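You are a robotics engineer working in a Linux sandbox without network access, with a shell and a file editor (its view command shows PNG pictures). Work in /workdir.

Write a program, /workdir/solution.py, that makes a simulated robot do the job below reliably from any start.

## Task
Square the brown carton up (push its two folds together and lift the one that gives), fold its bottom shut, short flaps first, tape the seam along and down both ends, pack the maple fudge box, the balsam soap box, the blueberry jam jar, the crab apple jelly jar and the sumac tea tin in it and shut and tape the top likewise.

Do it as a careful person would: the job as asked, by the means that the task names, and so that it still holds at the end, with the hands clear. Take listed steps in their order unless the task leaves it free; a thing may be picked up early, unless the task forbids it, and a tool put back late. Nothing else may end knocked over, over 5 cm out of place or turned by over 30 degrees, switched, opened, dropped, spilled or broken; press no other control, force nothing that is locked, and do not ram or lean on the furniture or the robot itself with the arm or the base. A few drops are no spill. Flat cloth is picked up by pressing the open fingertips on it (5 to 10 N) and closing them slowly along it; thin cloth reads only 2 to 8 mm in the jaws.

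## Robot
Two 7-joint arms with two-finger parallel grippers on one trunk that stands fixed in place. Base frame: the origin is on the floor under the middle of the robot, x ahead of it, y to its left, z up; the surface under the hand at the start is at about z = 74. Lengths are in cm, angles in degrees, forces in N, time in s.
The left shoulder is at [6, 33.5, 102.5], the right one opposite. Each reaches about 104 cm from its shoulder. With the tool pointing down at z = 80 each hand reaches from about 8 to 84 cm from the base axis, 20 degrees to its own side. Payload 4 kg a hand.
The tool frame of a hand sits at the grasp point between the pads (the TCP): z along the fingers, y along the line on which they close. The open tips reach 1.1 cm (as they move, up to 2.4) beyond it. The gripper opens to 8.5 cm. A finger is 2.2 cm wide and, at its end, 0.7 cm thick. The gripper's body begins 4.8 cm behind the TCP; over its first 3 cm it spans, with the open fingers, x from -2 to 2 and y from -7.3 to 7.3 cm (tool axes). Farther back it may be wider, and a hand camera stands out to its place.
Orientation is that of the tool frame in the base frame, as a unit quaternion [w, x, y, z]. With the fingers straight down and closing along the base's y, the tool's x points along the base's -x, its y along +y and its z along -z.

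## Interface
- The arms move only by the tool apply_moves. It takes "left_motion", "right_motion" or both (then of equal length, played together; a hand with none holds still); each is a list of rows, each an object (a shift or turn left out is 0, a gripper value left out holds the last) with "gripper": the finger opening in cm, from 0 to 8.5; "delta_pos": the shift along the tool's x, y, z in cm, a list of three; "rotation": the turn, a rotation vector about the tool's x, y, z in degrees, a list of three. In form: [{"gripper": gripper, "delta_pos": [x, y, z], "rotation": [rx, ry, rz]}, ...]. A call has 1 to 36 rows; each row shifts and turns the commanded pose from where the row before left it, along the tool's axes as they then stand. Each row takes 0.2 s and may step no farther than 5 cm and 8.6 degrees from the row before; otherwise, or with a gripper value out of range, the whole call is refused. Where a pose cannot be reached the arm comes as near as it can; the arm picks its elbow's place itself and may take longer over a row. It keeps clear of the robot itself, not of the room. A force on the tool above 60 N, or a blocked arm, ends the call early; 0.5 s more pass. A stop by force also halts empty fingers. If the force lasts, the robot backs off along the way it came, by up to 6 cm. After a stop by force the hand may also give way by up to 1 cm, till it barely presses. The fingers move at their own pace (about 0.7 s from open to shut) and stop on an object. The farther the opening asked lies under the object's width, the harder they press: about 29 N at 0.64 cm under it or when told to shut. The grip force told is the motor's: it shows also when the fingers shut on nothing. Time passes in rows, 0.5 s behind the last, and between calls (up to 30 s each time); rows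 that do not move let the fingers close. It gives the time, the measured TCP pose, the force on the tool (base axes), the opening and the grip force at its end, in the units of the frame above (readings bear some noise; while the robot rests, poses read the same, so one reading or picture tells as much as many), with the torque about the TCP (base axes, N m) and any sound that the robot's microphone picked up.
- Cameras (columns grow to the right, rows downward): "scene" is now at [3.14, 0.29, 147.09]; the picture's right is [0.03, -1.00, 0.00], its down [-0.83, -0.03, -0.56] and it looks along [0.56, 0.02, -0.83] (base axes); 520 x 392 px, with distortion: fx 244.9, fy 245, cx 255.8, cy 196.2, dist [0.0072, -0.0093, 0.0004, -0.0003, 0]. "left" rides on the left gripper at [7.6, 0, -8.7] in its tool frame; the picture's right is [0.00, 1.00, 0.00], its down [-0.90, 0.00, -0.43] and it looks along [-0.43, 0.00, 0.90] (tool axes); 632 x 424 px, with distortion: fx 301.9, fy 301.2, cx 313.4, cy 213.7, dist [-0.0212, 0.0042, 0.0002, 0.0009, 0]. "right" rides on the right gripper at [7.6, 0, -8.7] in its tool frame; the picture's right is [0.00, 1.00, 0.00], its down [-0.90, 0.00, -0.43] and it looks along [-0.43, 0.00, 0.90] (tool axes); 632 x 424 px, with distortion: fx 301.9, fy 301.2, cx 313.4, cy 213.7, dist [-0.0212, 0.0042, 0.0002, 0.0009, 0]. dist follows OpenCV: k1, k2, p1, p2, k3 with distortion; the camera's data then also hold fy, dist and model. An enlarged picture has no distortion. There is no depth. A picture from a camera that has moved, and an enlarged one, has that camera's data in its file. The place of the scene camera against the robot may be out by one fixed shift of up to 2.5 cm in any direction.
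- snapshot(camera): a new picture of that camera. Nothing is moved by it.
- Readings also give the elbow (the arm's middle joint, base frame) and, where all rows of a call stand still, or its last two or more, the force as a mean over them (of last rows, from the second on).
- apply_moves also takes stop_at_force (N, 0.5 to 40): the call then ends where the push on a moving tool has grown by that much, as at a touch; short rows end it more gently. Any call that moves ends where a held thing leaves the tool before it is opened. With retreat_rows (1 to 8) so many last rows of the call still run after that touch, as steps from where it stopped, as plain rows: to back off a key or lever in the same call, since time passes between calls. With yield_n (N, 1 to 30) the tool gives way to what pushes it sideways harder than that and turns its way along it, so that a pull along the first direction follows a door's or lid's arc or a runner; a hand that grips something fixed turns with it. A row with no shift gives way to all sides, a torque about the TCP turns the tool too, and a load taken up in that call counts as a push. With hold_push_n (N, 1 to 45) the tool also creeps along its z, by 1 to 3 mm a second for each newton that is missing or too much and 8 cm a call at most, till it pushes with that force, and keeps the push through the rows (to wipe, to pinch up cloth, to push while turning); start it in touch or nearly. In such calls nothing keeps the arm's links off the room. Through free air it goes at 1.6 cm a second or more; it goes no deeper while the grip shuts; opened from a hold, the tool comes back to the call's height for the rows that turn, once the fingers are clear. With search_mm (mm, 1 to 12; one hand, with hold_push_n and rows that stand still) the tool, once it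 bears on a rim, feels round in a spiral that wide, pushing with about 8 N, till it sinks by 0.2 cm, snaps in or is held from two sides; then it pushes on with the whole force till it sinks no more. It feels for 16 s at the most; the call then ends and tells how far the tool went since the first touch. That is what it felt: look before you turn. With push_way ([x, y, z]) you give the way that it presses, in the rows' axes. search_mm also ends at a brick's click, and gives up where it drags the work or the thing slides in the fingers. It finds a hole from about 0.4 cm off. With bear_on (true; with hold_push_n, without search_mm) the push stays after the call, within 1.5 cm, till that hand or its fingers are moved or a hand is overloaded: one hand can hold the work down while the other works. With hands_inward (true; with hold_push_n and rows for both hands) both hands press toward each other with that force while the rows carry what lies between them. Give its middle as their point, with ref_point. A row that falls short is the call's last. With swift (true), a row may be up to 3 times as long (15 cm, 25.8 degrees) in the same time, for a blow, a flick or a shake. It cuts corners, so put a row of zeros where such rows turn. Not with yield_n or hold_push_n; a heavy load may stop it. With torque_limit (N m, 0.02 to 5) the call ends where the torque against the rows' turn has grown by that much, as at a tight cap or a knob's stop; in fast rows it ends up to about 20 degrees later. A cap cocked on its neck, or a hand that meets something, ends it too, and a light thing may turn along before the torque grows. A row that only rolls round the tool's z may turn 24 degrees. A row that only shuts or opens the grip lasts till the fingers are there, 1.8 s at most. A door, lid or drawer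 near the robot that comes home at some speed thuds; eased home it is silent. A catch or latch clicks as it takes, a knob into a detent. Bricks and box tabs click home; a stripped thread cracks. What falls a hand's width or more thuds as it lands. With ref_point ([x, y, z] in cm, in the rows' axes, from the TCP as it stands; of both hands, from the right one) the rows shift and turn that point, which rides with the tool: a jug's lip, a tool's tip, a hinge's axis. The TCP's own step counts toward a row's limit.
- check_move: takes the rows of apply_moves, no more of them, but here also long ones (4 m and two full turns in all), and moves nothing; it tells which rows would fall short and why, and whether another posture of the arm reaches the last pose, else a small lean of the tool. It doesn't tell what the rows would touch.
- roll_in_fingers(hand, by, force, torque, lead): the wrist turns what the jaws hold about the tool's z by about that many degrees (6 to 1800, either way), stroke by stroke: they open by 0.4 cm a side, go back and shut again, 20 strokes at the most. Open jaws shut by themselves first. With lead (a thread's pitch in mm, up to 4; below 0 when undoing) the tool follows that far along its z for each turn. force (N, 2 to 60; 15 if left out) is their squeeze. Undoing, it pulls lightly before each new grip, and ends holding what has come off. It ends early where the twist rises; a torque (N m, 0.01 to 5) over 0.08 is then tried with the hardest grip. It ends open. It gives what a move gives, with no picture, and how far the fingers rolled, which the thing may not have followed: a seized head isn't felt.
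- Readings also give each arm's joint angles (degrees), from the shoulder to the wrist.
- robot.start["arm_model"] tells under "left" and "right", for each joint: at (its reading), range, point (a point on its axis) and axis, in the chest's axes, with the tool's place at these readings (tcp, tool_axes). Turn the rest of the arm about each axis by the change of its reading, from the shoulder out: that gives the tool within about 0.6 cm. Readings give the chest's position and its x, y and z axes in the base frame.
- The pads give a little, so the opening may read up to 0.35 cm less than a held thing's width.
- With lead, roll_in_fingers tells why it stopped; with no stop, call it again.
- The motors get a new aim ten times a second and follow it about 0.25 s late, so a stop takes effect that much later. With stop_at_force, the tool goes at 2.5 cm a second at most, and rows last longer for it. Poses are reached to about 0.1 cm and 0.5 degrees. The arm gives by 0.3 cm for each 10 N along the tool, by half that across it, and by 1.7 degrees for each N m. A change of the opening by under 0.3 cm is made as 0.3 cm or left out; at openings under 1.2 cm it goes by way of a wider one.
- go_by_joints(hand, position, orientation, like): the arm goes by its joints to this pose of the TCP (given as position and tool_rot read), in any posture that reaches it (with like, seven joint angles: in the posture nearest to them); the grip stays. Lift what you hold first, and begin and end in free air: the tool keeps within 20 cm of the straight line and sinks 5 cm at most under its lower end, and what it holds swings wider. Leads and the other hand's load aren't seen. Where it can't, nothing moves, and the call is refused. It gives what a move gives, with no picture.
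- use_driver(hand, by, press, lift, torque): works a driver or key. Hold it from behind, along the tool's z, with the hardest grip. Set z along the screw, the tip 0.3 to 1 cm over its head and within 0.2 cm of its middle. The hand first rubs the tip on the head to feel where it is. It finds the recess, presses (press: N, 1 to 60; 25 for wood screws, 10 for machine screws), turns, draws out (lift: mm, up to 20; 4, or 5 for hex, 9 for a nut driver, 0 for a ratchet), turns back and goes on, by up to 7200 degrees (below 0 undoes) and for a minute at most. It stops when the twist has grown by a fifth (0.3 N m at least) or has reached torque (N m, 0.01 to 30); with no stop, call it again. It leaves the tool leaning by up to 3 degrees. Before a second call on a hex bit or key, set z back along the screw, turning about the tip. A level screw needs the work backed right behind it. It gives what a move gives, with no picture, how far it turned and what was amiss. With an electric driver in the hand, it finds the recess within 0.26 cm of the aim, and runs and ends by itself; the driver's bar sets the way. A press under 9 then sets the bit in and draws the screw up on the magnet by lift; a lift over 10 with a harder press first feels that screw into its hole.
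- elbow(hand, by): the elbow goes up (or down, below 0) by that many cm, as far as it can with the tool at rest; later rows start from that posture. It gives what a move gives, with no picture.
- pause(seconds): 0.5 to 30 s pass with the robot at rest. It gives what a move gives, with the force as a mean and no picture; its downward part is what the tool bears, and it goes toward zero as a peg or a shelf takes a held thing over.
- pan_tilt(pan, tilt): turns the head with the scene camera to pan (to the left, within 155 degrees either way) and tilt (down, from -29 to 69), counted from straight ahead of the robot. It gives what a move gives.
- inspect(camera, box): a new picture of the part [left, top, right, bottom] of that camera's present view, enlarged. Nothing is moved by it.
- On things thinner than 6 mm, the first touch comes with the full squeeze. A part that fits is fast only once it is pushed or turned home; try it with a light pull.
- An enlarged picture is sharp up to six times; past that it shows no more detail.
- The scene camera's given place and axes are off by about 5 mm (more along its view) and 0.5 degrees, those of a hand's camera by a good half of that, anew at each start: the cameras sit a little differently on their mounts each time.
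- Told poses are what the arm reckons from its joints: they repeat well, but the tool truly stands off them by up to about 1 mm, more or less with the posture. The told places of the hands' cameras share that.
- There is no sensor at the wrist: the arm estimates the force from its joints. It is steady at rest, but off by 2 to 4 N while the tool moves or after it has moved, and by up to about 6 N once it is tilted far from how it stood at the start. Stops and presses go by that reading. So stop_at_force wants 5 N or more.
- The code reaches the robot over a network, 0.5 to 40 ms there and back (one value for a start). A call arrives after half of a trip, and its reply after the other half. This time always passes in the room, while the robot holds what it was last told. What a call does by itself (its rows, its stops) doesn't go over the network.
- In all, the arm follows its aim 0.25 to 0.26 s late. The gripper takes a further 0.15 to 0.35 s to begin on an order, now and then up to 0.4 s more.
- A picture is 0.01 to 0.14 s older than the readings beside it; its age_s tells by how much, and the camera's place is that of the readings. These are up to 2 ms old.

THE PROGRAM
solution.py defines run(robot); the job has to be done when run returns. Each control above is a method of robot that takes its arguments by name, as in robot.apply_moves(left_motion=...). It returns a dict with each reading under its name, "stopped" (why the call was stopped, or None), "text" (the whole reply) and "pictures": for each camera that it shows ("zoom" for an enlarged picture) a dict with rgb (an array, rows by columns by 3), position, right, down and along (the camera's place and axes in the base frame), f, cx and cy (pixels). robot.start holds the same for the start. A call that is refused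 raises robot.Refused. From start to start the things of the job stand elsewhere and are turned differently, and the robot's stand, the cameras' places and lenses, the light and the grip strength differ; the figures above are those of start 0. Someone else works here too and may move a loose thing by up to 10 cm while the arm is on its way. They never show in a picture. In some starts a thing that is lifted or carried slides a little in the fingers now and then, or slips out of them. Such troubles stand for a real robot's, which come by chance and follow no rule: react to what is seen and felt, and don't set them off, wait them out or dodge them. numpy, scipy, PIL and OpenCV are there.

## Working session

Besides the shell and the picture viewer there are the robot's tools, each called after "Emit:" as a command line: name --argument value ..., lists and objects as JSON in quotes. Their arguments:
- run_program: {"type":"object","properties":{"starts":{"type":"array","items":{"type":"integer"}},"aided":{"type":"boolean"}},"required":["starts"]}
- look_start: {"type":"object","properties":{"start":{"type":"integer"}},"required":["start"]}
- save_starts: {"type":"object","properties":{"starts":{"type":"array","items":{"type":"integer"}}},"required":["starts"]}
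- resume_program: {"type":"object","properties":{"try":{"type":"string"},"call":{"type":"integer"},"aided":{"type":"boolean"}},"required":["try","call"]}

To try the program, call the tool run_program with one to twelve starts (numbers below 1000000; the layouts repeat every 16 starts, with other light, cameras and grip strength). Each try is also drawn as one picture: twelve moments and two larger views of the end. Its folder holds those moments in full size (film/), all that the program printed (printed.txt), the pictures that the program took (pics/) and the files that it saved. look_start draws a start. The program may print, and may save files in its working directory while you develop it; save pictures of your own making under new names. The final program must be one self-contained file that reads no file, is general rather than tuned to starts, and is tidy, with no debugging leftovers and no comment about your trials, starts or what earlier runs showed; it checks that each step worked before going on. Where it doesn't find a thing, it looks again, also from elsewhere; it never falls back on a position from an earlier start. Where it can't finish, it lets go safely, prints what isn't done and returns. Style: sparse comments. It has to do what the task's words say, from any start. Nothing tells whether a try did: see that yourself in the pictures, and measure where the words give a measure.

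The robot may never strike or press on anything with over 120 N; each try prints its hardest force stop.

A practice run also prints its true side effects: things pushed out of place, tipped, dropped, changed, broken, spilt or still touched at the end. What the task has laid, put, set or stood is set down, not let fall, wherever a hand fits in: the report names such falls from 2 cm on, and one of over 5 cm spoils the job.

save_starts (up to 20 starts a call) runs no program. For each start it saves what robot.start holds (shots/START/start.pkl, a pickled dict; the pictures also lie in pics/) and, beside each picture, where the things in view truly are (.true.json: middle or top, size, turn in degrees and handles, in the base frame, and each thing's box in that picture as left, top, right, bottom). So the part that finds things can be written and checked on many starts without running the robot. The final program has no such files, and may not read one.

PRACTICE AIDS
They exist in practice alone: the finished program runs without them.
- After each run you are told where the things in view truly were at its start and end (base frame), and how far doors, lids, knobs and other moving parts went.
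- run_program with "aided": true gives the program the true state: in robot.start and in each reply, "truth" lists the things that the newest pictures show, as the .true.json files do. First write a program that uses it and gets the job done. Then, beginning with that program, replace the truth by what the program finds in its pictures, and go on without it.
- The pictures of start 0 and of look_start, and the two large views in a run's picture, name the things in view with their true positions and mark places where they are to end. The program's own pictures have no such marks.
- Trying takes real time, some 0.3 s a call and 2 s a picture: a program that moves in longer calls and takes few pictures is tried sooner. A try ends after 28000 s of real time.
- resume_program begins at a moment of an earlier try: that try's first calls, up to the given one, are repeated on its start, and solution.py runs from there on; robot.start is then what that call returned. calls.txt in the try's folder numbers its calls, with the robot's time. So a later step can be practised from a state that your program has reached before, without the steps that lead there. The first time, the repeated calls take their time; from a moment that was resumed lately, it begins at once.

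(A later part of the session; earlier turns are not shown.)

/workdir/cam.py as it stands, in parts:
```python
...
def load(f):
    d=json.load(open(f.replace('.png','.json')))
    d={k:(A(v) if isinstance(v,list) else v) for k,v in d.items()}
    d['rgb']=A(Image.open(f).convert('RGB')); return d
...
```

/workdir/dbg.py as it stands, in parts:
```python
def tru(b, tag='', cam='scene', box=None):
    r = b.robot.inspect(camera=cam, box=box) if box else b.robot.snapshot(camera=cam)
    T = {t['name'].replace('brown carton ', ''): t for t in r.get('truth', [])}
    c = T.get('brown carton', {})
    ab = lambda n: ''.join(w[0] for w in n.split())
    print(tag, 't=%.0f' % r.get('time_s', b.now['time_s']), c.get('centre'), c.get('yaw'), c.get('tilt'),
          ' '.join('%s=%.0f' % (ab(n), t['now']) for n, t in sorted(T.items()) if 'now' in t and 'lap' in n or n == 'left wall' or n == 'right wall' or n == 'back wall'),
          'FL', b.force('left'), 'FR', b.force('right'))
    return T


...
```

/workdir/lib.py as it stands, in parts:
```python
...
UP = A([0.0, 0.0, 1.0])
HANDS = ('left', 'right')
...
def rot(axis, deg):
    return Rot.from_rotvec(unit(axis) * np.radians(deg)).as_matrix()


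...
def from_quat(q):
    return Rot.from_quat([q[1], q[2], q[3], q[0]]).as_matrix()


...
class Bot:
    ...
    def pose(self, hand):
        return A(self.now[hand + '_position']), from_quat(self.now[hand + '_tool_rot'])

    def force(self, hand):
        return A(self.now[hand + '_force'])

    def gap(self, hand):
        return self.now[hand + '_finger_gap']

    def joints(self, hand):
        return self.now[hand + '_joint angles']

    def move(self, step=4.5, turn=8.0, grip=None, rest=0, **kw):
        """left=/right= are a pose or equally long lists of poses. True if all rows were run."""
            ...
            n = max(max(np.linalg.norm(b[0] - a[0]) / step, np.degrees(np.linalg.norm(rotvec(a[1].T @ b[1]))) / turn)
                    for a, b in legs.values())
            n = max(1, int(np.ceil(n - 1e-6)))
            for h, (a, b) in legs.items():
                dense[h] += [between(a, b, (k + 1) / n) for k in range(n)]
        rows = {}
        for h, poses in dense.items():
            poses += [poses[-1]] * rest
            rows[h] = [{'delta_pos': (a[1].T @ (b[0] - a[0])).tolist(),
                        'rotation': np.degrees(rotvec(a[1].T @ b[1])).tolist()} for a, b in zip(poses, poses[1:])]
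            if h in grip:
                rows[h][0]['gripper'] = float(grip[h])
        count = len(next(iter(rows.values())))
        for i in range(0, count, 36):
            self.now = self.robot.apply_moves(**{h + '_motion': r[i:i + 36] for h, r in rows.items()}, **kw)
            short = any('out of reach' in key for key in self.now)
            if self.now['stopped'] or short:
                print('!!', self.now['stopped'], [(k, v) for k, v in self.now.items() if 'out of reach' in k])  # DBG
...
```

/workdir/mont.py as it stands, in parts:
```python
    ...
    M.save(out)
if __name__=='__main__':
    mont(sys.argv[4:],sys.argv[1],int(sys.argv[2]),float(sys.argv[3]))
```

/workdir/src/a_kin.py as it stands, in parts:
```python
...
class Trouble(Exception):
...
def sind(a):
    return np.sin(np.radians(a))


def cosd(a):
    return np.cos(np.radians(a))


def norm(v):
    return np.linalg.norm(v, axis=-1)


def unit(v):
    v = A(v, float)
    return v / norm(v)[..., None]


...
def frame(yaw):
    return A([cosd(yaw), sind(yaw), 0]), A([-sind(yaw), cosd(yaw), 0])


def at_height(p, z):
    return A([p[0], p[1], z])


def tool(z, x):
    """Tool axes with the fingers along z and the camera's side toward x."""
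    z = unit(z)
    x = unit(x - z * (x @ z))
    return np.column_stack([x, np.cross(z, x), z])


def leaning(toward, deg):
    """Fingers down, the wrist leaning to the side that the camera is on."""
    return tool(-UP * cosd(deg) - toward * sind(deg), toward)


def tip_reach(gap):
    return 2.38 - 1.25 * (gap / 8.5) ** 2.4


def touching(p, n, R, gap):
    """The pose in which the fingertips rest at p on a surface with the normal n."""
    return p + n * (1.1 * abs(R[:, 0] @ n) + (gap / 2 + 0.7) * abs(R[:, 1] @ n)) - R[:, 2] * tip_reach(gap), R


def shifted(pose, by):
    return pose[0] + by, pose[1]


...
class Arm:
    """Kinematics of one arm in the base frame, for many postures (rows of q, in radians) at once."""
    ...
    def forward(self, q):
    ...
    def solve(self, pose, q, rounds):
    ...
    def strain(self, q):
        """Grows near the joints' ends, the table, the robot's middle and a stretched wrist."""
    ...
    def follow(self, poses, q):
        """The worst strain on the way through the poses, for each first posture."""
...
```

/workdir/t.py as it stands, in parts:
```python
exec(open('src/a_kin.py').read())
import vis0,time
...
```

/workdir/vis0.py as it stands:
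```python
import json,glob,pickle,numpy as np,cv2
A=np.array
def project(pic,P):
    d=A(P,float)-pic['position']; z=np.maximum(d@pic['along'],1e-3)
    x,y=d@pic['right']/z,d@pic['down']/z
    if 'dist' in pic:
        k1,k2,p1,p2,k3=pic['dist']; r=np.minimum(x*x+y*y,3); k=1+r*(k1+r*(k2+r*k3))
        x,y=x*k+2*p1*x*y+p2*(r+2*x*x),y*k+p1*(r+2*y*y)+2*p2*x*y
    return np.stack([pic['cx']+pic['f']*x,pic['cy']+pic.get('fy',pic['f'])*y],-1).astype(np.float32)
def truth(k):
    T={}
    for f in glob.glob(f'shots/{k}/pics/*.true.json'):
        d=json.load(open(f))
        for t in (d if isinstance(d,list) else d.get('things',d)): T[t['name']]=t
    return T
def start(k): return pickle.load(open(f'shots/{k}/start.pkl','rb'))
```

View /workdir/v/m.png

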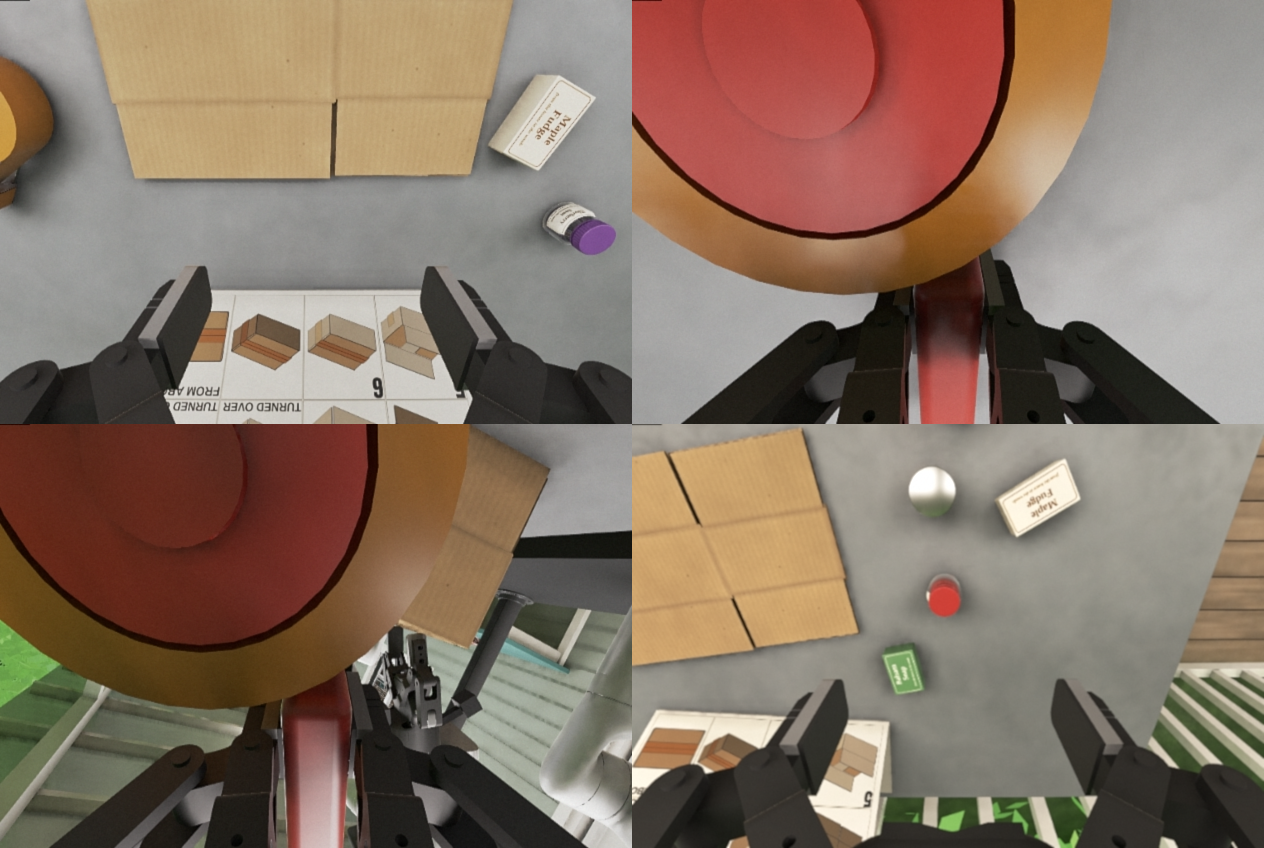

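```bash
cd /workdir && cat > src/d_job.py <<'EOF'


def outside(p, spot, half_s, half_l):
    """The level distance of points from a rectangle, below zero inside it."""
    out = np.abs(spot.local(p)[..., :2]) - [half_s, half_l]
    return norm(np.maximum(out, 0)) + np.minimum(out.max(axis=-1), 0)


def from_good(p, name, spot):
    length, width, _ = GOODS[name]
    if length == width:
        return norm(spot.local(p)[..., :2]) - width / 2
    return outside(p, spot, length / 2, width / 2)


def flap_axes(out, angle):
    """Along a flap of the wall that faces out, and its outer normal, when folded in by the angle."""
    return UP * cosd(angle) - out * sind(angle), out * cosd(angle) + UP * sind(angle)


class Job:
    def __init__(self, robot):
        self.hands = Hands(robot)
        self.eyes = Eyes(robot, self.hands)
        self.packed = []

    def expect(self, holds, trouble):
        if not holds:
            raise Trouble(trouble)

    def block(self, spot, half_s, half_l, top):
        self.hands.blocks['carton'] = at_height(spot.c, TABLE), rot(UP, spot.yaw), A([half_s, half_l, top - TABLE])

    def best(self, options):
        """Of options that map hands to paths, the one that the arms follow with the least strain."""
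        costs = [sum(self.hands.cost(h, option[h]) for h in HANDS if h in option) + option.get('cost', 0)
                 for option in options]
        self.expect(np.isfinite(min(costs, default=np.inf)), 'the work is out of reach')
        return options[int(np.argmin(costs))]

    # The table

    def survey(self):
        for hand in HANDS:
            self.hands.park(hand)
        self.edge, self.leaflet, self.flat, self.gun, self.goods = self.eyes.survey()
        foot = np.inf
        if self.leaflet:
            axes = rot(UP, self.leaflet.yaw) @ rot(Y, 36)
            self.hands.blocks['leaflet'] = self.leaflet.c + axes[:, 2] * 16.4, axes, A([0.5, 21, 16.4])
            line = A([self.leaflet.at(l=l) for l in range(-21, 22)])
            foot = min(line[(line[:, 1] > -18) & (line[:, 1] < 6), 0], default=np.inf)
        # The tape gun's whole way is in reach only along this line of places.
        x = np.clip(max(min(48, foot - 18.5), self.edge + 15.5), 41, 51)
        self.work = Spot([x, -10 - 1.2 * (x - 46), TABLE], 19 - 2.1 * (x - 46))

    def tube_spot(self):
        """Where the squared tube will lie: its bottom wall slides to the right while it opens."""
        slide = np.clip(self.flat.at(l=8.5)[1] + 20, 0, 16)
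        return Spot(self.flat.at(l=8.5 - slide), self.flat.yaw)

    def room_left(self, p):
        """How far points lie from all that the carton and the low fingers will sweep."""
        tube, work, ahead = self.tube_spot(), self.work, Spot(self.work.c, 0)
        gaps = [outside(p, Spot(self.flat.at(l=22), self.flat.yaw), 6.5, 3.5),
                norm((p - tube.at(-12, 13))[..., :2]) - 9, norm((p - work.c)[..., :2]) - 17,
                outside(p, ahead, 18, HALF_LONG + 1.5), outside(p, Spot(ahead.at(2.5, 19.5), 0), 3, 4.5),
                outside(p, work, HALF_LONG, HALF_WIDE) - 7]
        gaps += [outside(p, tube.toward(ahead, t), 15, HALF_LONG + 1.5) for t in np.linspace(0, 1, 5)]
        return np.min(gaps, axis=0)

    def in_the_way(self, name):
        length, width, _ = GOODS[name]
        spot = self.goods[name]
        rim = [spot.at(s * length / 2, l * width / 2) for s in (-1, 1) for l in (-1, 1)]
        return self.room_left(A(rim)).min() if length > width else self.room_left(spot.c) - width / 2

    def free_place(self, name):
        length = GOODS[name][0]
        p = A([[x, y, TABLE] for x in np.arange(self.edge + 7, 72) for y in range(-5, 50)])
        gaps = [self.room_left(p) - 1.5 - 0.6 * length, outside(p, self.flat, 13.5, 20.5) - 2 - 0.6 * length,
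                self.eyes.on_table(p) - 2.5 - 0.6 * length, norm(p[:, :2] - [6, 33.5]) - 22]
        gaps += [from_good(p, other, spot) - 4.5 - length / 2 for other, spot in self.goods.items() if other != name]
        if self.leaflet:
            gaps.append(outside(p, Spot(self.leaflet.at(10), self.leaflet.yaw), 10, 21) - 9)
        room = np.min(gaps, axis=0)
        self.expect(room.max() > -1.5, 'no free place for the ' + name)
        return p[np.argmin(norm(p - self.goods[name].c) + 30 * np.maximum(0, 0.5 - room))]

    def make_room(self):
        for _ in range(10):
            name = min(self.goods, key=self.in_the_way)
            if self.in_the_way(name) < 0:
                self.set_aside(name)
                continue
            self.hands.park('left')
            self.goods.update(self.eyes.goods(self.goods))
            if min(map(self.in_the_way, self.goods)) > -0.7:
                return
        raise Trouble('the goods stay in the way')

    # The goods

    def grasp_height(self, name):
        return 3.4 if GOODS[name][2] > 5 else 2.65

    def grasps(self, name, lean):
        """Poses to take a good in, each with a cost for want of room round the fingers."""
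        length, width, _ = GOODS[name]
        spot, half = self.goods[name], width / 2 + 1
        for turn in (0, 180) if length > width else range(0, 360, 30):
            p, R = at_height(spot.c, TABLE + self.grasp_height(name)), leaning(frame(spot.yaw + turn)[0], lean)
            low = p + A([[x, side * y, z] for side in (-1, 1) for x, y, z in (
                (-1.1, half + 1, 1.5), (1.1, half + 1, 1.5), (-1.9, half + 3, -2.2), (1.9, half + 3, -2.2))]) @ R.T
            room = [np.maximum(from_good(low, other, at), low[:, 2] - TABLE - GOODS[other][2]).min()
                    for other, at in self.goods.items() if other != name]
            balls = A([p + UP * h + HAND_BALLS[:, :3] @ R.T for h in (0, 8)])
            for centre, axes, size in self.hands.blocks.values():
                room.append((norm(np.maximum(np.abs((balls - centre) @ axes) - size, 0)) - HAND_BALLS[:, 3]).min())
            yield (p, R), 3 * max(0, 1.5 - min(room, default=9)) ** 2

    def pick(self, name, lean, onward):
        """Takes a good. onward gives the ways on from a grasp; the one chosen is returned, or None after a miss."""
        hands, width = self.hands, GOODS[name][1]
        for _ in range(4):
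            spot = self.goods[name]
            grasps = sorted(self.grasps(name, lean), key=lambda grasp: grasp[1] + 0.1 * grasp[0][1][0, 0])
            options = [{'left': [shifted(pose, UP * 17), pose] + way, 'cost': cost, 'way': k}
                       for pose, cost in grasps[:6] for k, way in enumerate(onward(pose))]
            plan = self.best(options)
            hands.travel('left', plan['left'], gap=8.5)
            found = self.goods[name] = self.eyes.good(name, spot)
            if found.near(spot, 3, 15):
                break
        else:
            return None
        pose = at_height(found.c, plan['left'][1][0][2]), rot(UP, found.yaw - spot.yaw) @ plan['left'][1][1]
        hands.go(left=shifted(pose, UP * 8), grip={'left': width + 2})
        if hands.move(left=pose, step=1.5, stop_at_force=12):
            hands.grip(left=width - 0.35)
            if hands.squeeze('left') > 5 and abs(hands.gap('left') - width) < 0.5:
                return onward(pose)[plan['way']]
        hands.grip(left=width + 2)
        hands.go(left=shifted(hands.aim['left'], UP * 10))
        return None

    def place(self, name, way):
        """Carries a good along the way and sets it down at its end. False if it was lost or got stuck."""
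        hands, width = self.hands, GOODS[name][1]
        carried = hands.move(left=way[:-3], laden=True)
        if carried:
            hands.move(left=way[-3:-1] + [shifted(way[-1], -UP * 0.3)], step=1, stop_at_force=7, laden=True)
        held = hands.squeeze('left') > 5
        down = carried and held and hands.pose('left')[0][2] < way[-1][0][2] + 1.6
        if down or not held:
            hands.grip(left=width + 1)
        back = [pose for pose in way[-2::-1][:3] if pose[0][2] > hands.aim['left'][0][2] + 1]
        if back and carried:
            hands.go(left=back, step=2)
        return down

    def set_aside(self, name):
        def onward(pose):
            end = at_height(self.free_place(name), pose[0][2]), pose[1]
            return [[shifted(pose, UP * 8.5), shifted(end, UP * 8.5), shifted(end, UP * 3), shifted(end, UP * 2),
                     shifted(end, UP * 1), end]]

        way = self.pick(name, 0, onward)
        if way and self.place(name, way):
            self.hands.go(left=shifted(way[-1], UP * 11))
            self.goods[name] = Spot(at_height(way[-1][0], TABLE), self.goods[name].yaw)
        else:
            self.hands.park('left')
            self.goods.update(self.eyes.goods(self.goods))

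    def pack(self):
        """The boxes go to the ends, where the short flaps dip in, and the tall things across the middle."""
        # Place along and across the seam, the camera's side, and the lean that keeps the hand between the flaps.
        slots = ((-7.25, 0, 0, 12), (7.75, 0, 180, 12), (1.0, 0, 180, 0), (-1.0, -5.4, 90, 22), (-1.0, 5.4, -90, 22))
        for name, (s, l, side, lean) in zip(GOODS, slots):
            for _ in range(4):
                box = self.box = self.eyes.carton(self.box, 'open')
                self.block(box, HALF_LONG, HALF_WIDE, ON_BOTTOM + FLAP)
                inward = frame(box.yaw + side)[0]
                floor = TABLE + CARD + (0.4 if abs(s) > 3 else 0)
                end = at_height(box.at(s, l), floor + self.grasp_height(name)), leaning(inward, lean)
                over = shifted(end, inward * (lean > 0) + UP * (ON_BOTTOM + FLAP + 2 - floor))

                def onward(pose):
                    return [[(at_height(pose[0], over[0][2]), pose[1]), over, shifted(over, -UP * 3.5),
                             shifted(end, UP * (ON_BOTTOM + FLAP - 3.5 - floor)), end]]

                way = self.pick(name, lean, onward)
                if way and self.place(name, way):
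                    self.packed.append(self.goods.pop(name) and name)
                    self.hands.park('left')
                    break
                self.hands.park('left')
                self.goods.update(self.eyes.goods(self.goods))
            else:
                raise Trouble('the %s is not packed' % name)

    # Squaring the carton up

    def square(self):
        hands, gap = self.hands, 5.0

        def edge(p, out, lean):
            R = leaning(out, lean)
            return p - R[:, 2] * tip_reach(gap) + R[:, 0] * 1.1, R

        def fingers(angle, push, rise=0.0):
            """The fingertips' inner edges lie in the two folds, pushed together by a little more than fits."""
            flat, tube = self.flat, self.tube_spot()
            bottom = Spot(flat.at(l=8.5), flat.yaw).toward(tube, 1 - cosd(angle))
            lean = np.interp(angle, [50, 90], [9, 20])
            left = bottom.at(0, 12 - push + np.interp(angle, [50, 90], [0, 0.4]), 0.42 + 2.2 * (sind(lean) - sind(9)))
            right = bottom.at(0, -12 - WIDE * cosd(angle) + push, 0.38 + WIDE * sind(angle) + rise)
            return {'left': edge(left, flat.l, lean), 'right': edge(right, -flat.l, np.interp(angle, [0, 60], [15, 20]))}

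        def through(*stages):
            return {h: [stage[h] for stage in stages] for h in HANDS}

        def above(by):
            return {h: shifted(pose, UP * by) for h, pose in fingers(2, -1).items()}

        for _ in range(4):
            plan = through(above(22), above(0), fingers(45, 0), fingers(90, 0))
            for hand in HANDS:
                hands.travel(hand, plan[hand], gap=8.5)
            before, self.flat = self.flat, self.eyes.flat(self.flat)
            if self.flat.near(before, 3, 6):
                break
        hands.go(**above(2.5), grip={h: gap for h in HANDS})
        hands.go(**above(0), step=0.8)
        free = {h: hands.force(h) for h in HANDS}

        def pushing():
            return sum(SIDE[h] * (hands.force(h) - free[h]) @ self.flat.l for h in HANDS) / 2

        hands.go(**through(fingers(2, 0.3), fingers(2, 0.3, 1.5), fingers(2, 0.9, 1.5)), step=0.35)
        preload = [8, 15, 30, 60, 90], [0.9, 0.75, 0.4, 0.2, 0.15]
        hands.go(**through(*(fingers(a, np.interp(a, *preload)) for a in range(10, 36, 5))), step=0.7)
        self.expect(1 < pushing() < 17, 'the carton does not open')
        hands.go(**through(*(fingers(a, np.interp(a, *preload)) for a in range(40, 91, 5))), step=1.2)
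        self.tube = Spot(at_height(self.tube_spot().c, TABLE + HALF_WIDE), self.flat.yaw)

    def lock(self):
        """Folds the left short flap of the bottom in, which keeps the tube square, while the right hand holds it."""
        hands, tube = self.hands, self.tube
        top = tube.c[2] + HALF_WIDE
        self.block(tube, TALL / 2 + FLAP, HALF_LONG, top)

        def on_top(l, side, height, gap):
            return touching(tube.at(0, l, HALF_WIDE + height), UP, leaning(side * tube.l, 20), gap)

        def press(hand, l, gap, newtons):
            hands.go(**{hand: [on_top(l, SIDE[hand], 2.5, gap), on_top(l, SIDE[hand], 0.3, gap)]}, step=2,
                     grip={hand: gap})
            height = hands.bear(hand, newtons) - on_top(l, SIDE[hand], 0, gap)[0][2]
            self.expect(abs(height) < 1, 'the carton is not squared')

        hands.go(right=shifted(hands.aim['right'], -UP * 0.5), step=0.3)
        corner = hands.aim['right'][0][2]
        hands.move(right=hands.aim['right'], rest=5, hold_push_n=14, bear_on=True)
        hands.settle('right')
        self.expect(hands.pose('right')[0][2] > corner - 1.5, 'the carton slipped from the right hand')
        p, R = hands.aim['left']
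        hands.go(left=[(p + tube.l * 2, R), (p + tube.l * 4 + UP * 19, R)], step=2.5)
        press('left', 10, 5, 10)
        p, R = hands.pose('right')
        hands.go(right=(p - R[:, 2] * 3, R), step=1)
        hands.settle('right')
        press('right', -1, 7, 17)
        hands.lift_off('left')
        hands.go(left=on_top(19, 1, 5, 5), grip={'left': 0})

        def finger(angle, heading):
            along = -tube.s * cosd(angle) - tube.l * sind(angle)
            n = tube.l * cosd(angle) - tube.s * sind(angle)
            w, pitch = np.interp(angle, [0, 120], heading), np.interp(angle, [0, 30, 90], [48, 45, 28])
            level = tube.s * sind(w) - tube.l * cosd(w)
            R = tool(level * cosd(pitch) - UP * sind(pitch), np.cross(level, UP))
            return touching(tube.at(-4.7, LONG / 2, -3.6) + along * 6.3 + n * CARD, n, R, 0)

        options = []
        for heading, last, cost in (((25, 60), 125, 0), ((10, 45), 112, 0.5), ((0, 35), 105, 1)):
            fold = [finger(a, heading) for a in np.linspace(-12, last, 14)]
            near = shifted(fold[0], tube.l * 3 + UP * 4)
            options.append({'left': [shifted(near, tube.l * 2 + tube.s * 4 + UP * 13), near] + fold, 'cost': cost})
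        path = self.best(options)['left']
        hands.travel('left', path)
        hands.go(left=path[1:], step=2, rest=3)
        hands.go(left=path[-2::-1], step=3)
        hands.lift_off('right', 4)

    # Turning the carton over between both hands

    def clamp(self, half, rise, middle, yaw, roll, tilt, apart):
        """Both hands on the walls that face left and right. They rock on their fingertips' edges as they tilt."""
        body, poses = rot(UP, yaw) @ rot(Y, roll), {}
        for hand in HANDS:
            n = Y * SIDE[hand]
            R = tool(-n * cosd(tilt) - UP * sind(tilt), n * sind(tilt) - UP * cosd(tilt))
            face = n * (half + apart) + UP * rise + np.sign(tilt) * 1.1 * (UP + R[:, 0])
            poses[hand] = middle + body @ (face - R[:, 2] * tip_reach(6)), body @ R
        return poses

    def tumble_plan(self, start, size, rise, roll, yaw, end_yaw):
        """size: half the width between the hands, half the depth, and the reach below and above the middle."""
        half, depth, below, above = size
        corners = A([[s, 0, z] for s in (-depth, depth) for z in (-below, above)])

        def stage(p, yaw, roll, tilt, lift, apart=-0.55):
            height = TABLE + lift - (corners @ rot(Y, roll).T)[:, 2].min()
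            return self.clamp(half, rise, at_height(p, height), yaw, roll, tilt, apart)

        def tilt(angle):
            return np.interp(abs(angle), [0, 60, 120, 180], [30, 0, 0, -30])

        work = self.work.c
        come = [stage(start.c, start.yaw, 0, 55, lift, apart) for lift, apart in ((10, 4), (0, 2.5), (0, -0.55))]
        carry = [stage(start.c, start.yaw, 0, 55, 1.5)]
        carry += [stage(start.c + (work - start.c) * t, start.yaw + (yaw - start.yaw) * t, 0, 55 - 25 * t, 1.5)
                  for t in np.linspace(0, 1, 6)[1:]]
        carry += [stage(work, yaw, a, tilt(a), 1.5) for a in np.linspace(0, roll, abs(roll) // 10 + 1)[1:]]
        carry += [stage(work, yaw + (end_yaw - yaw) * t, roll, tilt(roll), 1.5) for t in (0.33, 0.67, 1)]
        leave = [stage(work, end_yaw, roll, tilt(roll), lift, apart)
                 for lift, apart in ((-0.05, -0.55), (0, 2), (4, 6))]
        return {'yaw': end_yaw, **{h: [pose[h] for pose in come + carry + leave] for h in HANDS}}

    def tumble(self, options):
        hands, plan = self.hands, self.best(options)

        def part(a, b):
            return {h: plan[h][a:b] for h in HANDS}

        for hand in HANDS:
            hands.travel(hand, plan[hand], gap=6)
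        hands.go(**part(1, 2), step=2.5)
        free = {h: hands.force(h) for h in HANDS}
        hands.go(**part(2, 3), step=0.6, rest=1)
        across = unit(plan['left'][2][0] - plan['right'][2][0])
        self.expect(all(SIDE[h] * (hands.force(h) - free[h]) @ across > 4 for h in HANDS), 'the hands missed the carton')
        hands.go(**part(3, -3), step=2, turn=5, laden=True)
        hands.go(**part(-3, -2), step=0.5, rest=1, laden=True)
        hands.go(**part(-2, -1), step=0.6, grip={h: 6 for h in HANDS})
        hands.go(**part(-1, None))
        return plan['yaw']

    def stand_up(self):
        size = HALF_LONG, TALL / 2 + FLAP, HALF_WIDE, HALF_WIDE
        yaw = self.tumble([self.tumble_plan(self.tube, size, 1.5, 90, yaw, yaw) for yaw in (0, -10)])
        self.box = Spot(at_height(self.work.c, ON_FLAPS), yaw + 90)
        self.block(self.box, HALF_LONG, HALF_WIDE, ON_FLAPS + FLAP)

    def turn_over(self):
        self.box = self.eyes.carton(self.box, 'shut')
        size = HALF_WIDE, HALF_LONG, TALL / 2 + FLAP + 0.1, TALL / 2 + CARD / 2
        options = [{**self.tumble_plan(self.box, size, -2, roll, min(5, self.work.yaw), yaw), 'cost': cost}
                   for roll in (180, -180) for yaw, cost in ((self.work.yaw, 0), (5, 2))]
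        self.box = Spot(at_height(self.work.c, ON_BOTTOM), self.tumble(options))
        self.block(self.box, HALF_LONG, HALF_WIDE, ON_BOTTOM + FLAP)
        for hand in HANDS:
            self.hands.park(hand)
        self.box = self.eyes.carton(self.box, 'open')
        if not self.box.near(self.work, 1.2, 2.5):
            self.take_by_flap(lambda box: [])
            self.let_flap_go()
            self.hands.park('right')

    # Folding the flaps

    def take_by_flap(self, after):
        """The right hand pinches a long flap and draws the carton to its working place."""
        hands, box = self.hands, self.box
        goal = Spot(at_height(self.work.c, box.c[2]), self.work.yaw)
        if box.near(goal, 1.2, 2.5):
            goal = box
        options = []
        for side in (1, -1):
            spots = [box.toward(goal, t) for t in np.linspace(0, 1, 9)]
            drag = [(spot.at(0, -8.67, 4.9), leaning(side * spot.s, 0)) for spot in spots]
            options.append({'right': [shifted(drag[0], UP * 7.5)] + drag + [shifted(drag[-1], UP * 7)] + after(goal)})
        path = self.best(options)['right']
        hands.travel('right', path, gap=6)
        self.expect(hands.move(right=path[1], step=1.5, stop_at_force=8), 'the right hand came down on the flap')
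        hands.grip(right=0)
        self.expect(0.15 < hands.gap('right') < 0.8, 'the right hand missed the flap')
        hands.go(right=path[2:10], step=2, turn=5, laden=True)
        self.box = goal
        self.block(goal, HALF_LONG, HALF_WIDE, goal.c[2] + FLAP)

    def let_flap_go(self):
        self.hands.grip(right=2.5)
        self.hands.go(right=shifted(self.hands.aim['right'], UP * 7), step=2.5)

    def shut(self, state):
        """Short flaps first. Ends with the left hand holding both long flaps down at the near end."""
        hands = self.hands

        def on_edge(box, angle, lift=0.0):
            """Pressing on the flap's edge folds it without pushing the light carton away."""
            along, n = flap_axes(-box.l, angle)
            R, reach = leaning(-box.l, 25), FLAP - np.interp(angle, [15, 45], [0.35, 0.1])
            if angle <= 55:
                return box.at(3, -8.67, lift) + along * reach - R[:, 2] * tip_reach(6), R
            return touching(box.at(3, -8.67, lift) + along * 6.8 + n * CARD / 2, n, R, 6)

        def right_flap(box):
            return [on_edge(box, 0, 2.5)] + [on_edge(box, a) for a in (0, 25, 50, 70, 90)]

        for hand in HANDS:
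            hands.park(hand)
        self.box = self.eyes.carton(self.box, state)
        self.take_by_flap(right_flap)
        box = self.box = self.eyes.carton(self.box, state, held=True)

        def short_flap(end):
            R, poses = leaning(-box.s, 0), []
            for angle in np.linspace(-12, 131 if self.packed else 137, 11):
                along, n = flap_axes(end * box.s, angle)
                poses.append(touching(box.at(end * LONG / 2, 2.2, -0.4) + along * 6.8 + n * CARD, n, R, 0))
            high = box.c[2] + FLAP + 4
            return [(at_height(poses[0][0], high), R)] + poses + [(at_height(poses[-1][0], high), R)]

        def on_tips(lift):
            return touching(box.at(0, 4.5, lift - 0.3), UP, leaning(box.l, 0), 8.5)

        def astride(angle, lift=0.0):
            along, n = flap_axes(box.l, angle)
            p = box.at(-8.5, 8.67 - 3.5, lift) + along * np.interp(angle, [30, 90], [6.8, 5.17]) + n * CARD / 2
            return touching(p, UP, leaning(-box.s, 30), 7)

        far, near = short_flap(1), short_flap(-1)
        passing = (box.at(0, 4.5, FLAP + 4), far[0][1])
        left_flap = [astride(-12, 4.5)] + [astride(a) for a in range(-12, 91, 6)]
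        hands.travel('left', far + near + [on_tips(12), on_tips(0), on_tips(12)] + left_flap
                     + self.aside(box, astride(90)), gap=0)
        hands.go(left=far[1:-1], step=2, rest=2)
        hands.go(left=[far[-1], passing, near[0]])
        hands.go(left=near[1:-1], step=2, rest=2)
        hands.go(left=[near[-1], on_tips(12)])
        hands.go(left=on_tips(5), grip={'left': 8.5}, rest=3)
        hands.go(left=on_tips(0), step=1.2)

        self.let_flap_go()
        hands.go(right=on_edge(box, 0, 2.5), grip={'right': 6})
        hands.go(right=[on_edge(box, a) for a in range(0, 51, 5)], step=0.7)
        hands.go(left=[on_tips(12), left_flap[0]], grip={'left': 7})
        hands.go(right=[on_edge(box, a) for a in range(60, 91, 10)], step=1)
        level = hands.bear('right', 18) - on_edge(box, 90)[0][2]
        self.expect(abs(level) < 0.8, 'the right long flap is not down')
        hands.go(left=left_flap[1:], step=1.2)
        level = hands.bear('left', 20) - astride(90)[0][2]
        self.expect(abs(level) < 0.8, 'the left long flap is not down')
        hands.lift_off('right')
        hands.go(right=shifted(hands.aim['right'], UP * 5 - box.l * 8))
        self.block(box, HALF_LONG, HALF_WIDE, box.c[2] + 0.3)

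    def aside(self, box, pose):
        """From astride the seam to the left long flap, out of the tape gun's way."""
        press = touching(box.at(0, 6.8, CARD / 2), UP, leaning(box.l, 40), 5)
        return [shifted(pose, UP * 4), shifted(pose, UP * 5 + box.l * 12 - box.s * 2),
                shifted(press, UP * 4 + box.l * 5), shifted(press, UP * 0.4)]

    # Taping

    def gun_pose(self, origin, axes):
        return origin + axes @ GUN_GRASP, axes @ leaning(X, 0)

    def roller_at(self, p, n, way, pitch):
        """The roller touches p on a face with the normal n and rolls along way; pitch 0 is nose straight in."""
        axes = np.column_stack([-n, -way, np.cross(n, way)]) @ rot(UP, -pitch)
        return self.gun_pose(p + n * 1.2 - axes @ GUN_ROLLER, axes)

    def raising(self, gun, turn, end):
        """The grip cannot bear the gun lying flat, so it is tipped up with its nose on the table."""
        ring = A([[cosd(a), sind(a), 0] for a in range(0, 360, 15)])
        hull = np.vstack([GUN_ROLLER + 1.2 * ring - 2.5 * UP, GUN_HUB + 5.35 * ring - 2.5 * UP,
                          [[5, -2.4, -2.8], [5, 3.2, -2.8], [21.5, -3.6, -2.8], [22.5, -2, -2.8]]])
        start, poses = gun.at(GUN_GRASP[0]), []
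        for t in np.linspace(0, 1, 9):
            axes = rot(UP, gun.yaw + turn * t) @ rot([1, 0.5, 0], 62 * t)
            origin = start + (end - start) * t - axes @ GUN_GRASP
            poses.append(self.gun_pose(at_height(origin, TABLE - (hull @ axes.T)[:, 2].min()), axes))
        return poses

    def gun_ways(self, gun, box):
        """Ways to take the gun up to the far end of the seam, to lay the tape and to come back."""
        top = box.at(z=CARD / 2)
        far, near, s = top + box.s * HALF_LONG, top - box.s * HALF_LONG, box.s
        ready = self.roller_at(far + s * 1.8 + UP * 2, s, UP, -82)
        seam = [self.roller_at(far - s - UP * 6.5, s, UP, -80), self.roller_at(far, UP, -s, -35),
                self.roller_at(near, UP, -s, -52), self.roller_at(near - s * 1.6 - UP * 6.5, -s, -UP, 38),
                self.roller_at(near - s * 4 + UP * 5, -s, -UP, 50)]
        for turn in (-30, -50, -70):
            for back in (0, 10):
                grasp = gun.at(GUN_GRASP[0])
                end = A([min(grasp[0], 48) - back * 0.5, np.clip(grasp[1], -60, -50), 0])
                tip = self.raising(gun, turn - gun.yaw + 5, end)
                hang = shifted(tip[-1], UP * 5)
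                beside = self.roller_at(top - box.l * 17 - s * 2 + UP * 2, UP, -s, 0)
                beside = beside[0], rot(UP, -25) @ beside[1]
                there, home = [hang, beside, ready], [beside, hang]
                yield {'right': [shifted(tip[0], UP * 20)] + tip + there + seam + home + tip[::-1],
                       'tip': tip, 'there': there, 'home': home}

    def take_gun(self):
        hands = self.hands
        for _ in range(4):
            before = self.gun
            hands.travel('right', self.best(list(self.gun_ways(before, self.box)))['right'], gap=6.5)
            self.gun = self.eyes.gun(before)
            if self.gun.near(before, 3, 10):
                break
        plan = min(self.gun_ways(self.gun, self.box),
                   key=lambda way: hands.arm['right'].follow(way['right'], hands.joints('right')[None])[0])
        hands.go(right=shifted(plan['tip'][0], UP * 6))
        hands.go(right=plan['tip'][0], step=1.5, rest=1)
        hands.grip(right=0)
        self.expect(1.7 < hands.gap('right') < 2.6, 'the right hand missed the tape gun')
        hands.go(right=plan['tip'][1:], step=2, laden=True)
        hands.go(right=plan['there'], step=3, laden=True)
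        self.eyes.gun_in_hand()
        return plan

    def feel_wall(self, pose_at, sign):
        """Brings the roller to a wall in small steps; tells how far in from its expected place the wall was felt."""
        hands, across = self.hands, self.box.l
        free = hands.torque('right') @ across
        for depth in np.arange(-1.0, 1.9, 0.3):
            hands.go(right=pose_at(depth), laden=True)
            grown = sign * (hands.torque('right') @ across - free)
            if grown > 0.35:
                return depth - min(grown - 0.35, 0.3)
        raise Trouble('the roller does not find the wall')

    def tape(self):
        hands, box = self.hands, self.box
        plan = self.take_gun()
        s, top = box.s, box.at(z=CARD / 2)
        far, near = top + s * HALF_LONG, top - s * HALF_LONG

        def roll(poses, step=0.8, **how):
            hands.go(right=poses, step=step, turn=4, laden=True, **how)

        def on_far(depth, below=6.3, pitch=-80):
            return self.roller_at(far - s * depth - UP * below, s, UP, pitch)

        def on_top(along, pitch, depth=0.55):
            return self.roller_at(top + s * along - UP * depth, UP, -s, pitch)

        def on_near(depth, below=1.5, pitch=38):
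            return self.roller_at(near + s * depth - UP * below, -s, -UP, pitch)

        roll(on_far(-1.6), step=2)
        wall = self.feel_wall(on_far, -1)
        hands.heard = ''
        roll([on_far(wall + 1), on_far(wall + 1, 0, -72)], step=0.5)
        self.expect('rip' in hands.heard, 'the tape does not take')
        corner = far - s * (wall - 0.1)
        roll([self.roller_at(corner - n * np.interp(a, [0, 90], [1.1, 0.55]), n, way, -72 + a * 0.41)
              for a in range(15, 91, 15) for way, n in [flap_axes(s, a)]])
        roll(on_top(3, -35))
        aside = self.aside(box, hands.pose('left'))
        hands.lift_off('left', 4)
        hands.go(left=aside[1:], grip={'left': 5})
        hands.bear('left', 22)
        end = -HALF_LONG - wall + 0.1
        roll([on_top(-5, -45), on_top(end, -52), on_top(end - 1, -52, 0.4),
              on_near(-wall - 1.6, -0.6), on_near(-wall - 1.5)])
        wall = self.feel_wall(lambda depth: on_near(depth - wall), 1) - wall
        hands.heard = ''
        roll([on_near(wall + 0.4), on_near(wall + 0.4, 6.4)], step=0.5)
        self.expect('rip' in hands.heard, 'the tape does not take at the near end')
        hands.heard = ''
        roll([on_near(wall - 2, 6.2, 50), on_near(wall - 3, -5, 50)], step=1.5)
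        hands.go(right=plan['home'][0], step=3, laden=True)
        self.expect('snap' in hands.heard, 'the tape is not cut')
        hands.lift_off('left', 4)
        hands.go(left=shifted(hands.aim['left'], box.l * 8 + UP * 4))
        hands.go(right=plan['home'][1:], step=3, laden=True)
        hands.go(right=plan['tip'][::-1], step=2, laden=True)
        hands.grip(right=5)
        hands.go(right=shifted(plan['tip'][0], UP * 14), step=2.5)
        for hand in HANDS:
            hands.park(hand)

    def steps(self):
        return [('finding the things', self.survey), ('making room', self.make_room),
                ('squaring the carton up', self.square), ('folding the first short flap', self.lock),
                ('standing the carton up', self.stand_up), ('shutting the bottom', lambda: self.shut('locked')),
                ('taping the bottom', self.tape), ('turning the carton over', self.turn_over),
                ('packing', self.pack), ('shutting the top', lambda: self.shut('open')),
                ('taping the top', self.tape)]


def run(robot):
    job = Job(robot)
    steps = job.steps()
    for i, (name, step) in enumerate(steps):
        try:
            step()
        except (Trouble, robot.Refused) as trouble:
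            print('Stopped while %s: %s.' % (name, trouble))
            print('Not done: %s.' % ', '.join(name for name, _ in steps[i:]))
            return
    print('The carton is packed and taped.')
EOF
python3 - <<'EOF'
import vis0,json,numpy as np
# layout table for the mock (practice only)
import glob,re
print(sorted(glob.glob('/workdir/shots/0/pics/*')))
for k in range(16):
    T=vis0.truth(k); print(k,[n for n in ('red tape gun','carton leaflet') if n in T])
T=vis0.truth(1); print(T['red tape gun'],T['carton leaflet'])
EOF
```

```text
['/workdir/shots/0/pics/000_left.json', '/workdir/shots/0/pics/000_left.png', '/workdir/shots/0/pics/000_left.true.json', '/workdir/shots/0/pics/000_right.json', '/workdir/shots/0/pics/000_right.png', '/workdir/shots/0/pics/000_right.true.json', '/workdir/shots/0/pics/000_scene.json', '/workdir/shots/0/pics/000_scene.png', '/workdir/shots/0/pics/000_scene.true.json']
0 []
1 ['red tape gun', 'carton leaflet']
2 ['red tape gun']
3 ['carton leaflet']
4 ['red tape gun', 'carton leaflet']
5 []
6 []
7 ['carton leaflet']
8 ['carton leaflet']
9 ['carton leaflet']
10 []
11 ['carton leaflet']
12 ['carton leaflet']
13 ['carton leaflet']
14 ['carton leaflet']
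15 []
{'name': 'red tape gun', 'centre': [38.8, -67.8, 76.9], 'size': [30.7, 12.5, 5.8], 'yaw': 5.0, 'tilt': 0, 'foot_top_z': [74.0, 79.8], 'handles': [[29.7, -70.3, 76.9]]} {'name': 'carton leaflet', 'centre': [77.9, -33.0, 87.3], 'size': [42.0, 19.3, 26.5], 'yaw': -90.0, 'tilt': 0, 'foot_top_z': [74.0, 100.5], 'box': [-9, 223, 265, 430]}
```

```bash
cd /workdir && cat > mock.py <<'EOF'
import sys,time,copy,vis0
src=''.join(open('src/'+f).read() for f in ('a_kin.py','b_hands.py','d_job.py'))
exec(compile(src,'all.py','exec')); open('all.py','w').write(src)
EDGE=[32,18,34,17,22,32,30,22,19,19,33,23,21,18,19,28]
FOOT={0:(85,-20,0),2:(85,-10,0),5:(78,-15,0),6:(73,-15,0),10:(83,-25,0),15:(77,-10,0)}
import json,os
LAY=json.load(open('layouts.json')) if os.path.exists('layouts.json') else {}
class Refused(Exception): pass
class Mock:
    Refused=Refused
    def __init__(s,k):
        s.k=k; s.start=vis0.start(k); s.arm={h:Arm(s.start,h) for h in HANDS}
        s.q={h:np.radians([s.start[h+'_joint angles']]) for h in HANDS}
        s.cmd={h:tuple(x[0] for x in s.arm[h].forward(s.q[h])[:2]) for h in HANDS}
        s.gap={h:8.5 for h in HANDS}; s.calls=0; s.rows=0; s.swings=0; s.log={}; s.stage=''; s.job=None
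    def reply(s,**kw):
        r={'stopped':None,'heard':'rip snap',**kw}
        for h in HANDS:
            x,y,z,w=Rot.from_matrix(s.cmd[h][1]).as_quat()
            r.update({h+'_position':s.cmd[h][0].tolist(),h+'_tool_rot':[w,x,y,z],h+'_force':[0,0,0],h+'_torque':[0,0,0],h+'_finger_gap':s.gap[h]+0.2,h+'_grip_force':20,h+'_joint angles':np.degrees(s.q[h][0]).tolist()})
        s.calls+=1
        return r
    def note(s,key,v):
        d=s.log.setdefault(s.stage,{}); d[key]=min(d.get(key,99),v)
    def watch(s):
        H=s.job.hands; B={h:H.balls(h,s.q[h])[0] for h in HANDS}
        s.note('arms',(norm(B['left'][:,None]-B['right'])-BALL_RADII-BALL_RADII[:,None]).min())
        for h in HANDS:
            b=B[h]
            s.note('post',min((np.hypot(norm(b[:-2,:2]-f),np.maximum(b[:-2,2]-t,0))-r-BALL_RADII[:-2]).min() for f,t,r in POSTS))
            s.note('low',(b[5:,2]-BALL_RADII[5:]).min()-74)
            s.note('-strain',-s.arm[h].strain(s.q[h])[0])
            if 'leaflet' in H.blocks:
                c,ax,hf=H.blocks['leaflet']; s.note('leaf',(norm(np.maximum(np.abs((b-c)@ax)-hf,0))-BALL_RADII).min())
    def apply_moves(s,left_motion=None,right_motion=None,**kw):
        M={h:m for h,m in (('left',left_motion),('right',right_motion)) if m}
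        n=len(next(iter(M.values()))); assert n<=36
        for i in range(n):
            for h,m in M.items():
                r=m[i]; p,R=s.cmd[h]
                assert norm(A(r['delta_pos']))<=5 and norm(A(r['rotation']))<=8.6
                s.cmd[h]=p+R@r['delta_pos'],R@Rot.from_rotvec(np.radians(r['rotation'])).as_matrix()
                s.gap[h]=r.get('gripper',s.gap[h])
                s.q[h],ok=s.arm[h].solve(s.cmd[h],s.q[h],12)
                if not ok[0]:
                    print('   SHORT',s.stage,h,s.cmd[h][0].round(1),s.cmd[h][1][:,2].round(2),np.degrees(s.q[h][0]).round())
                    return s.reply(**{h+' hand out of reach':1})
            s.rows+=1
            if i%2==0 or i==n-1: s.watch()
        return s.reply()
    def go_by_joints(s,hand,position,orientation,like):
        w,x,y,z=orientation; s.cmd[hand]=A(position),Rot.from_quat([x,y,z,w]).as_matrix()
        s.q[hand],ok=s.arm[hand].solve(s.cmd[hand],np.radians([like]),20); assert ok[0]
        s.swings+=1
        return s.reply()
class Eyes:
    def __init__(s,robot,hands): s.k=robot.k; s.T=vis0.truth(s.k); s.T.update(LAY.get(str(s.k),{}))
    def survey(s):
        T=s.T; c=T['brown carton']; y0=c['yaw']+90
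        front=Spot(at_height(c['centre'],TABLE),y0); flat=Spot(front.at(l=-8.5),y0)
        if 'red tape gun' in T: g=Spot(at_height(T['red tape gun']['centre'],GUN_LEVEL),T['red tape gun']['yaw'])
        else: g=Spot(at_height(front.c+[3,-42,0],GUN_LEVEL),y0+5)
        gun=Spot(g.at(-8.9,-1.67),g.yaw)
        if 'carton leaflet' in T: L=Spot(at_height(T['carton leaflet']['centre'],TABLE),T['carton leaflet']['yaw']+90); L=Spot(L.at(-9.65),L.yaw)
        else: L=Spot([*FOOT[s.k][:2],TABLE],0)
        return EDGE[s.k],L,flat,gun,{n:Spot(at_height(T[n]['centre'],TABLE),T[n]['yaw']) for n in GOODS}
    def on_table(s,p): return np.minimum(p[:,0]-EDGE[s.k],max(38,max(s.T[n]['centre'][1] for n in GOODS)+8)-p[:,1])
    def goods(s,g): return g
    def good(s,n,p): return p
    def flat(s,p): return p
    def gun(s,p): return p
    def carton(s,p,state,held=False): return p
    def gun_in_hand(s): pass
class MJ(Job):
    def expect(s,ok,t):
        if 'reach' in t or 'free place' in t: Job.expect(s,ok,t)
    def feel_wall(s,pose_at,sign): s.hands.go(right=pose_at(0)); return 0
    def set_aside(s,n):
        a=s.goods[n].c; Job.set_aside(s,n); s.moved.append('%s%s>%s'%(n[:4],a[:2].round().astype(int).tolist(),s.goods[n].c[:2].round().astype(int).tolist()))
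if __name__=='__main__':
  for k in map(int,sys.argv[1:]):
    r=Mock(k); j=r.job=MJ(r); j.moved=[]; t0=time.time(); res='ok'
    for name,step in j.steps():
        r.stage=name
        try: step()
        except Trouble as t: res='FAIL %s: %s'%(name,t); break
    print(k,res,'work',j.work.c[:2].round(1),round(j.work.yaw),'calls',r.calls,'rows',r.rows,'swings',r.swings,'cpu %.0f'%(time.time()-t0),*j.moved)
    lim={'arms':0.5,'post':3,'low':6.5,'-strain':-2,'leaf':2}
    for st,d in r.log.items():
        bad={a:round(float(v),1) for a,v in d.items() if v<lim[a]}
        if bad: print('    ',st,bad)
EOF
time python3 mock.py 7
```

```text
7 FAIL shutting the bottom: the left hand finds no way to its work work [ 48.  -12.4] 15 calls 63 rows 270 swings 23 cpu 2 mapl[49, 8]>[41, 15]
     squaring the carton up {'low': 6.2}
     folding the first short flap {'low': 6.2}
real	0m2.503s
user	0m2.527s
sys	0m0.123s
```

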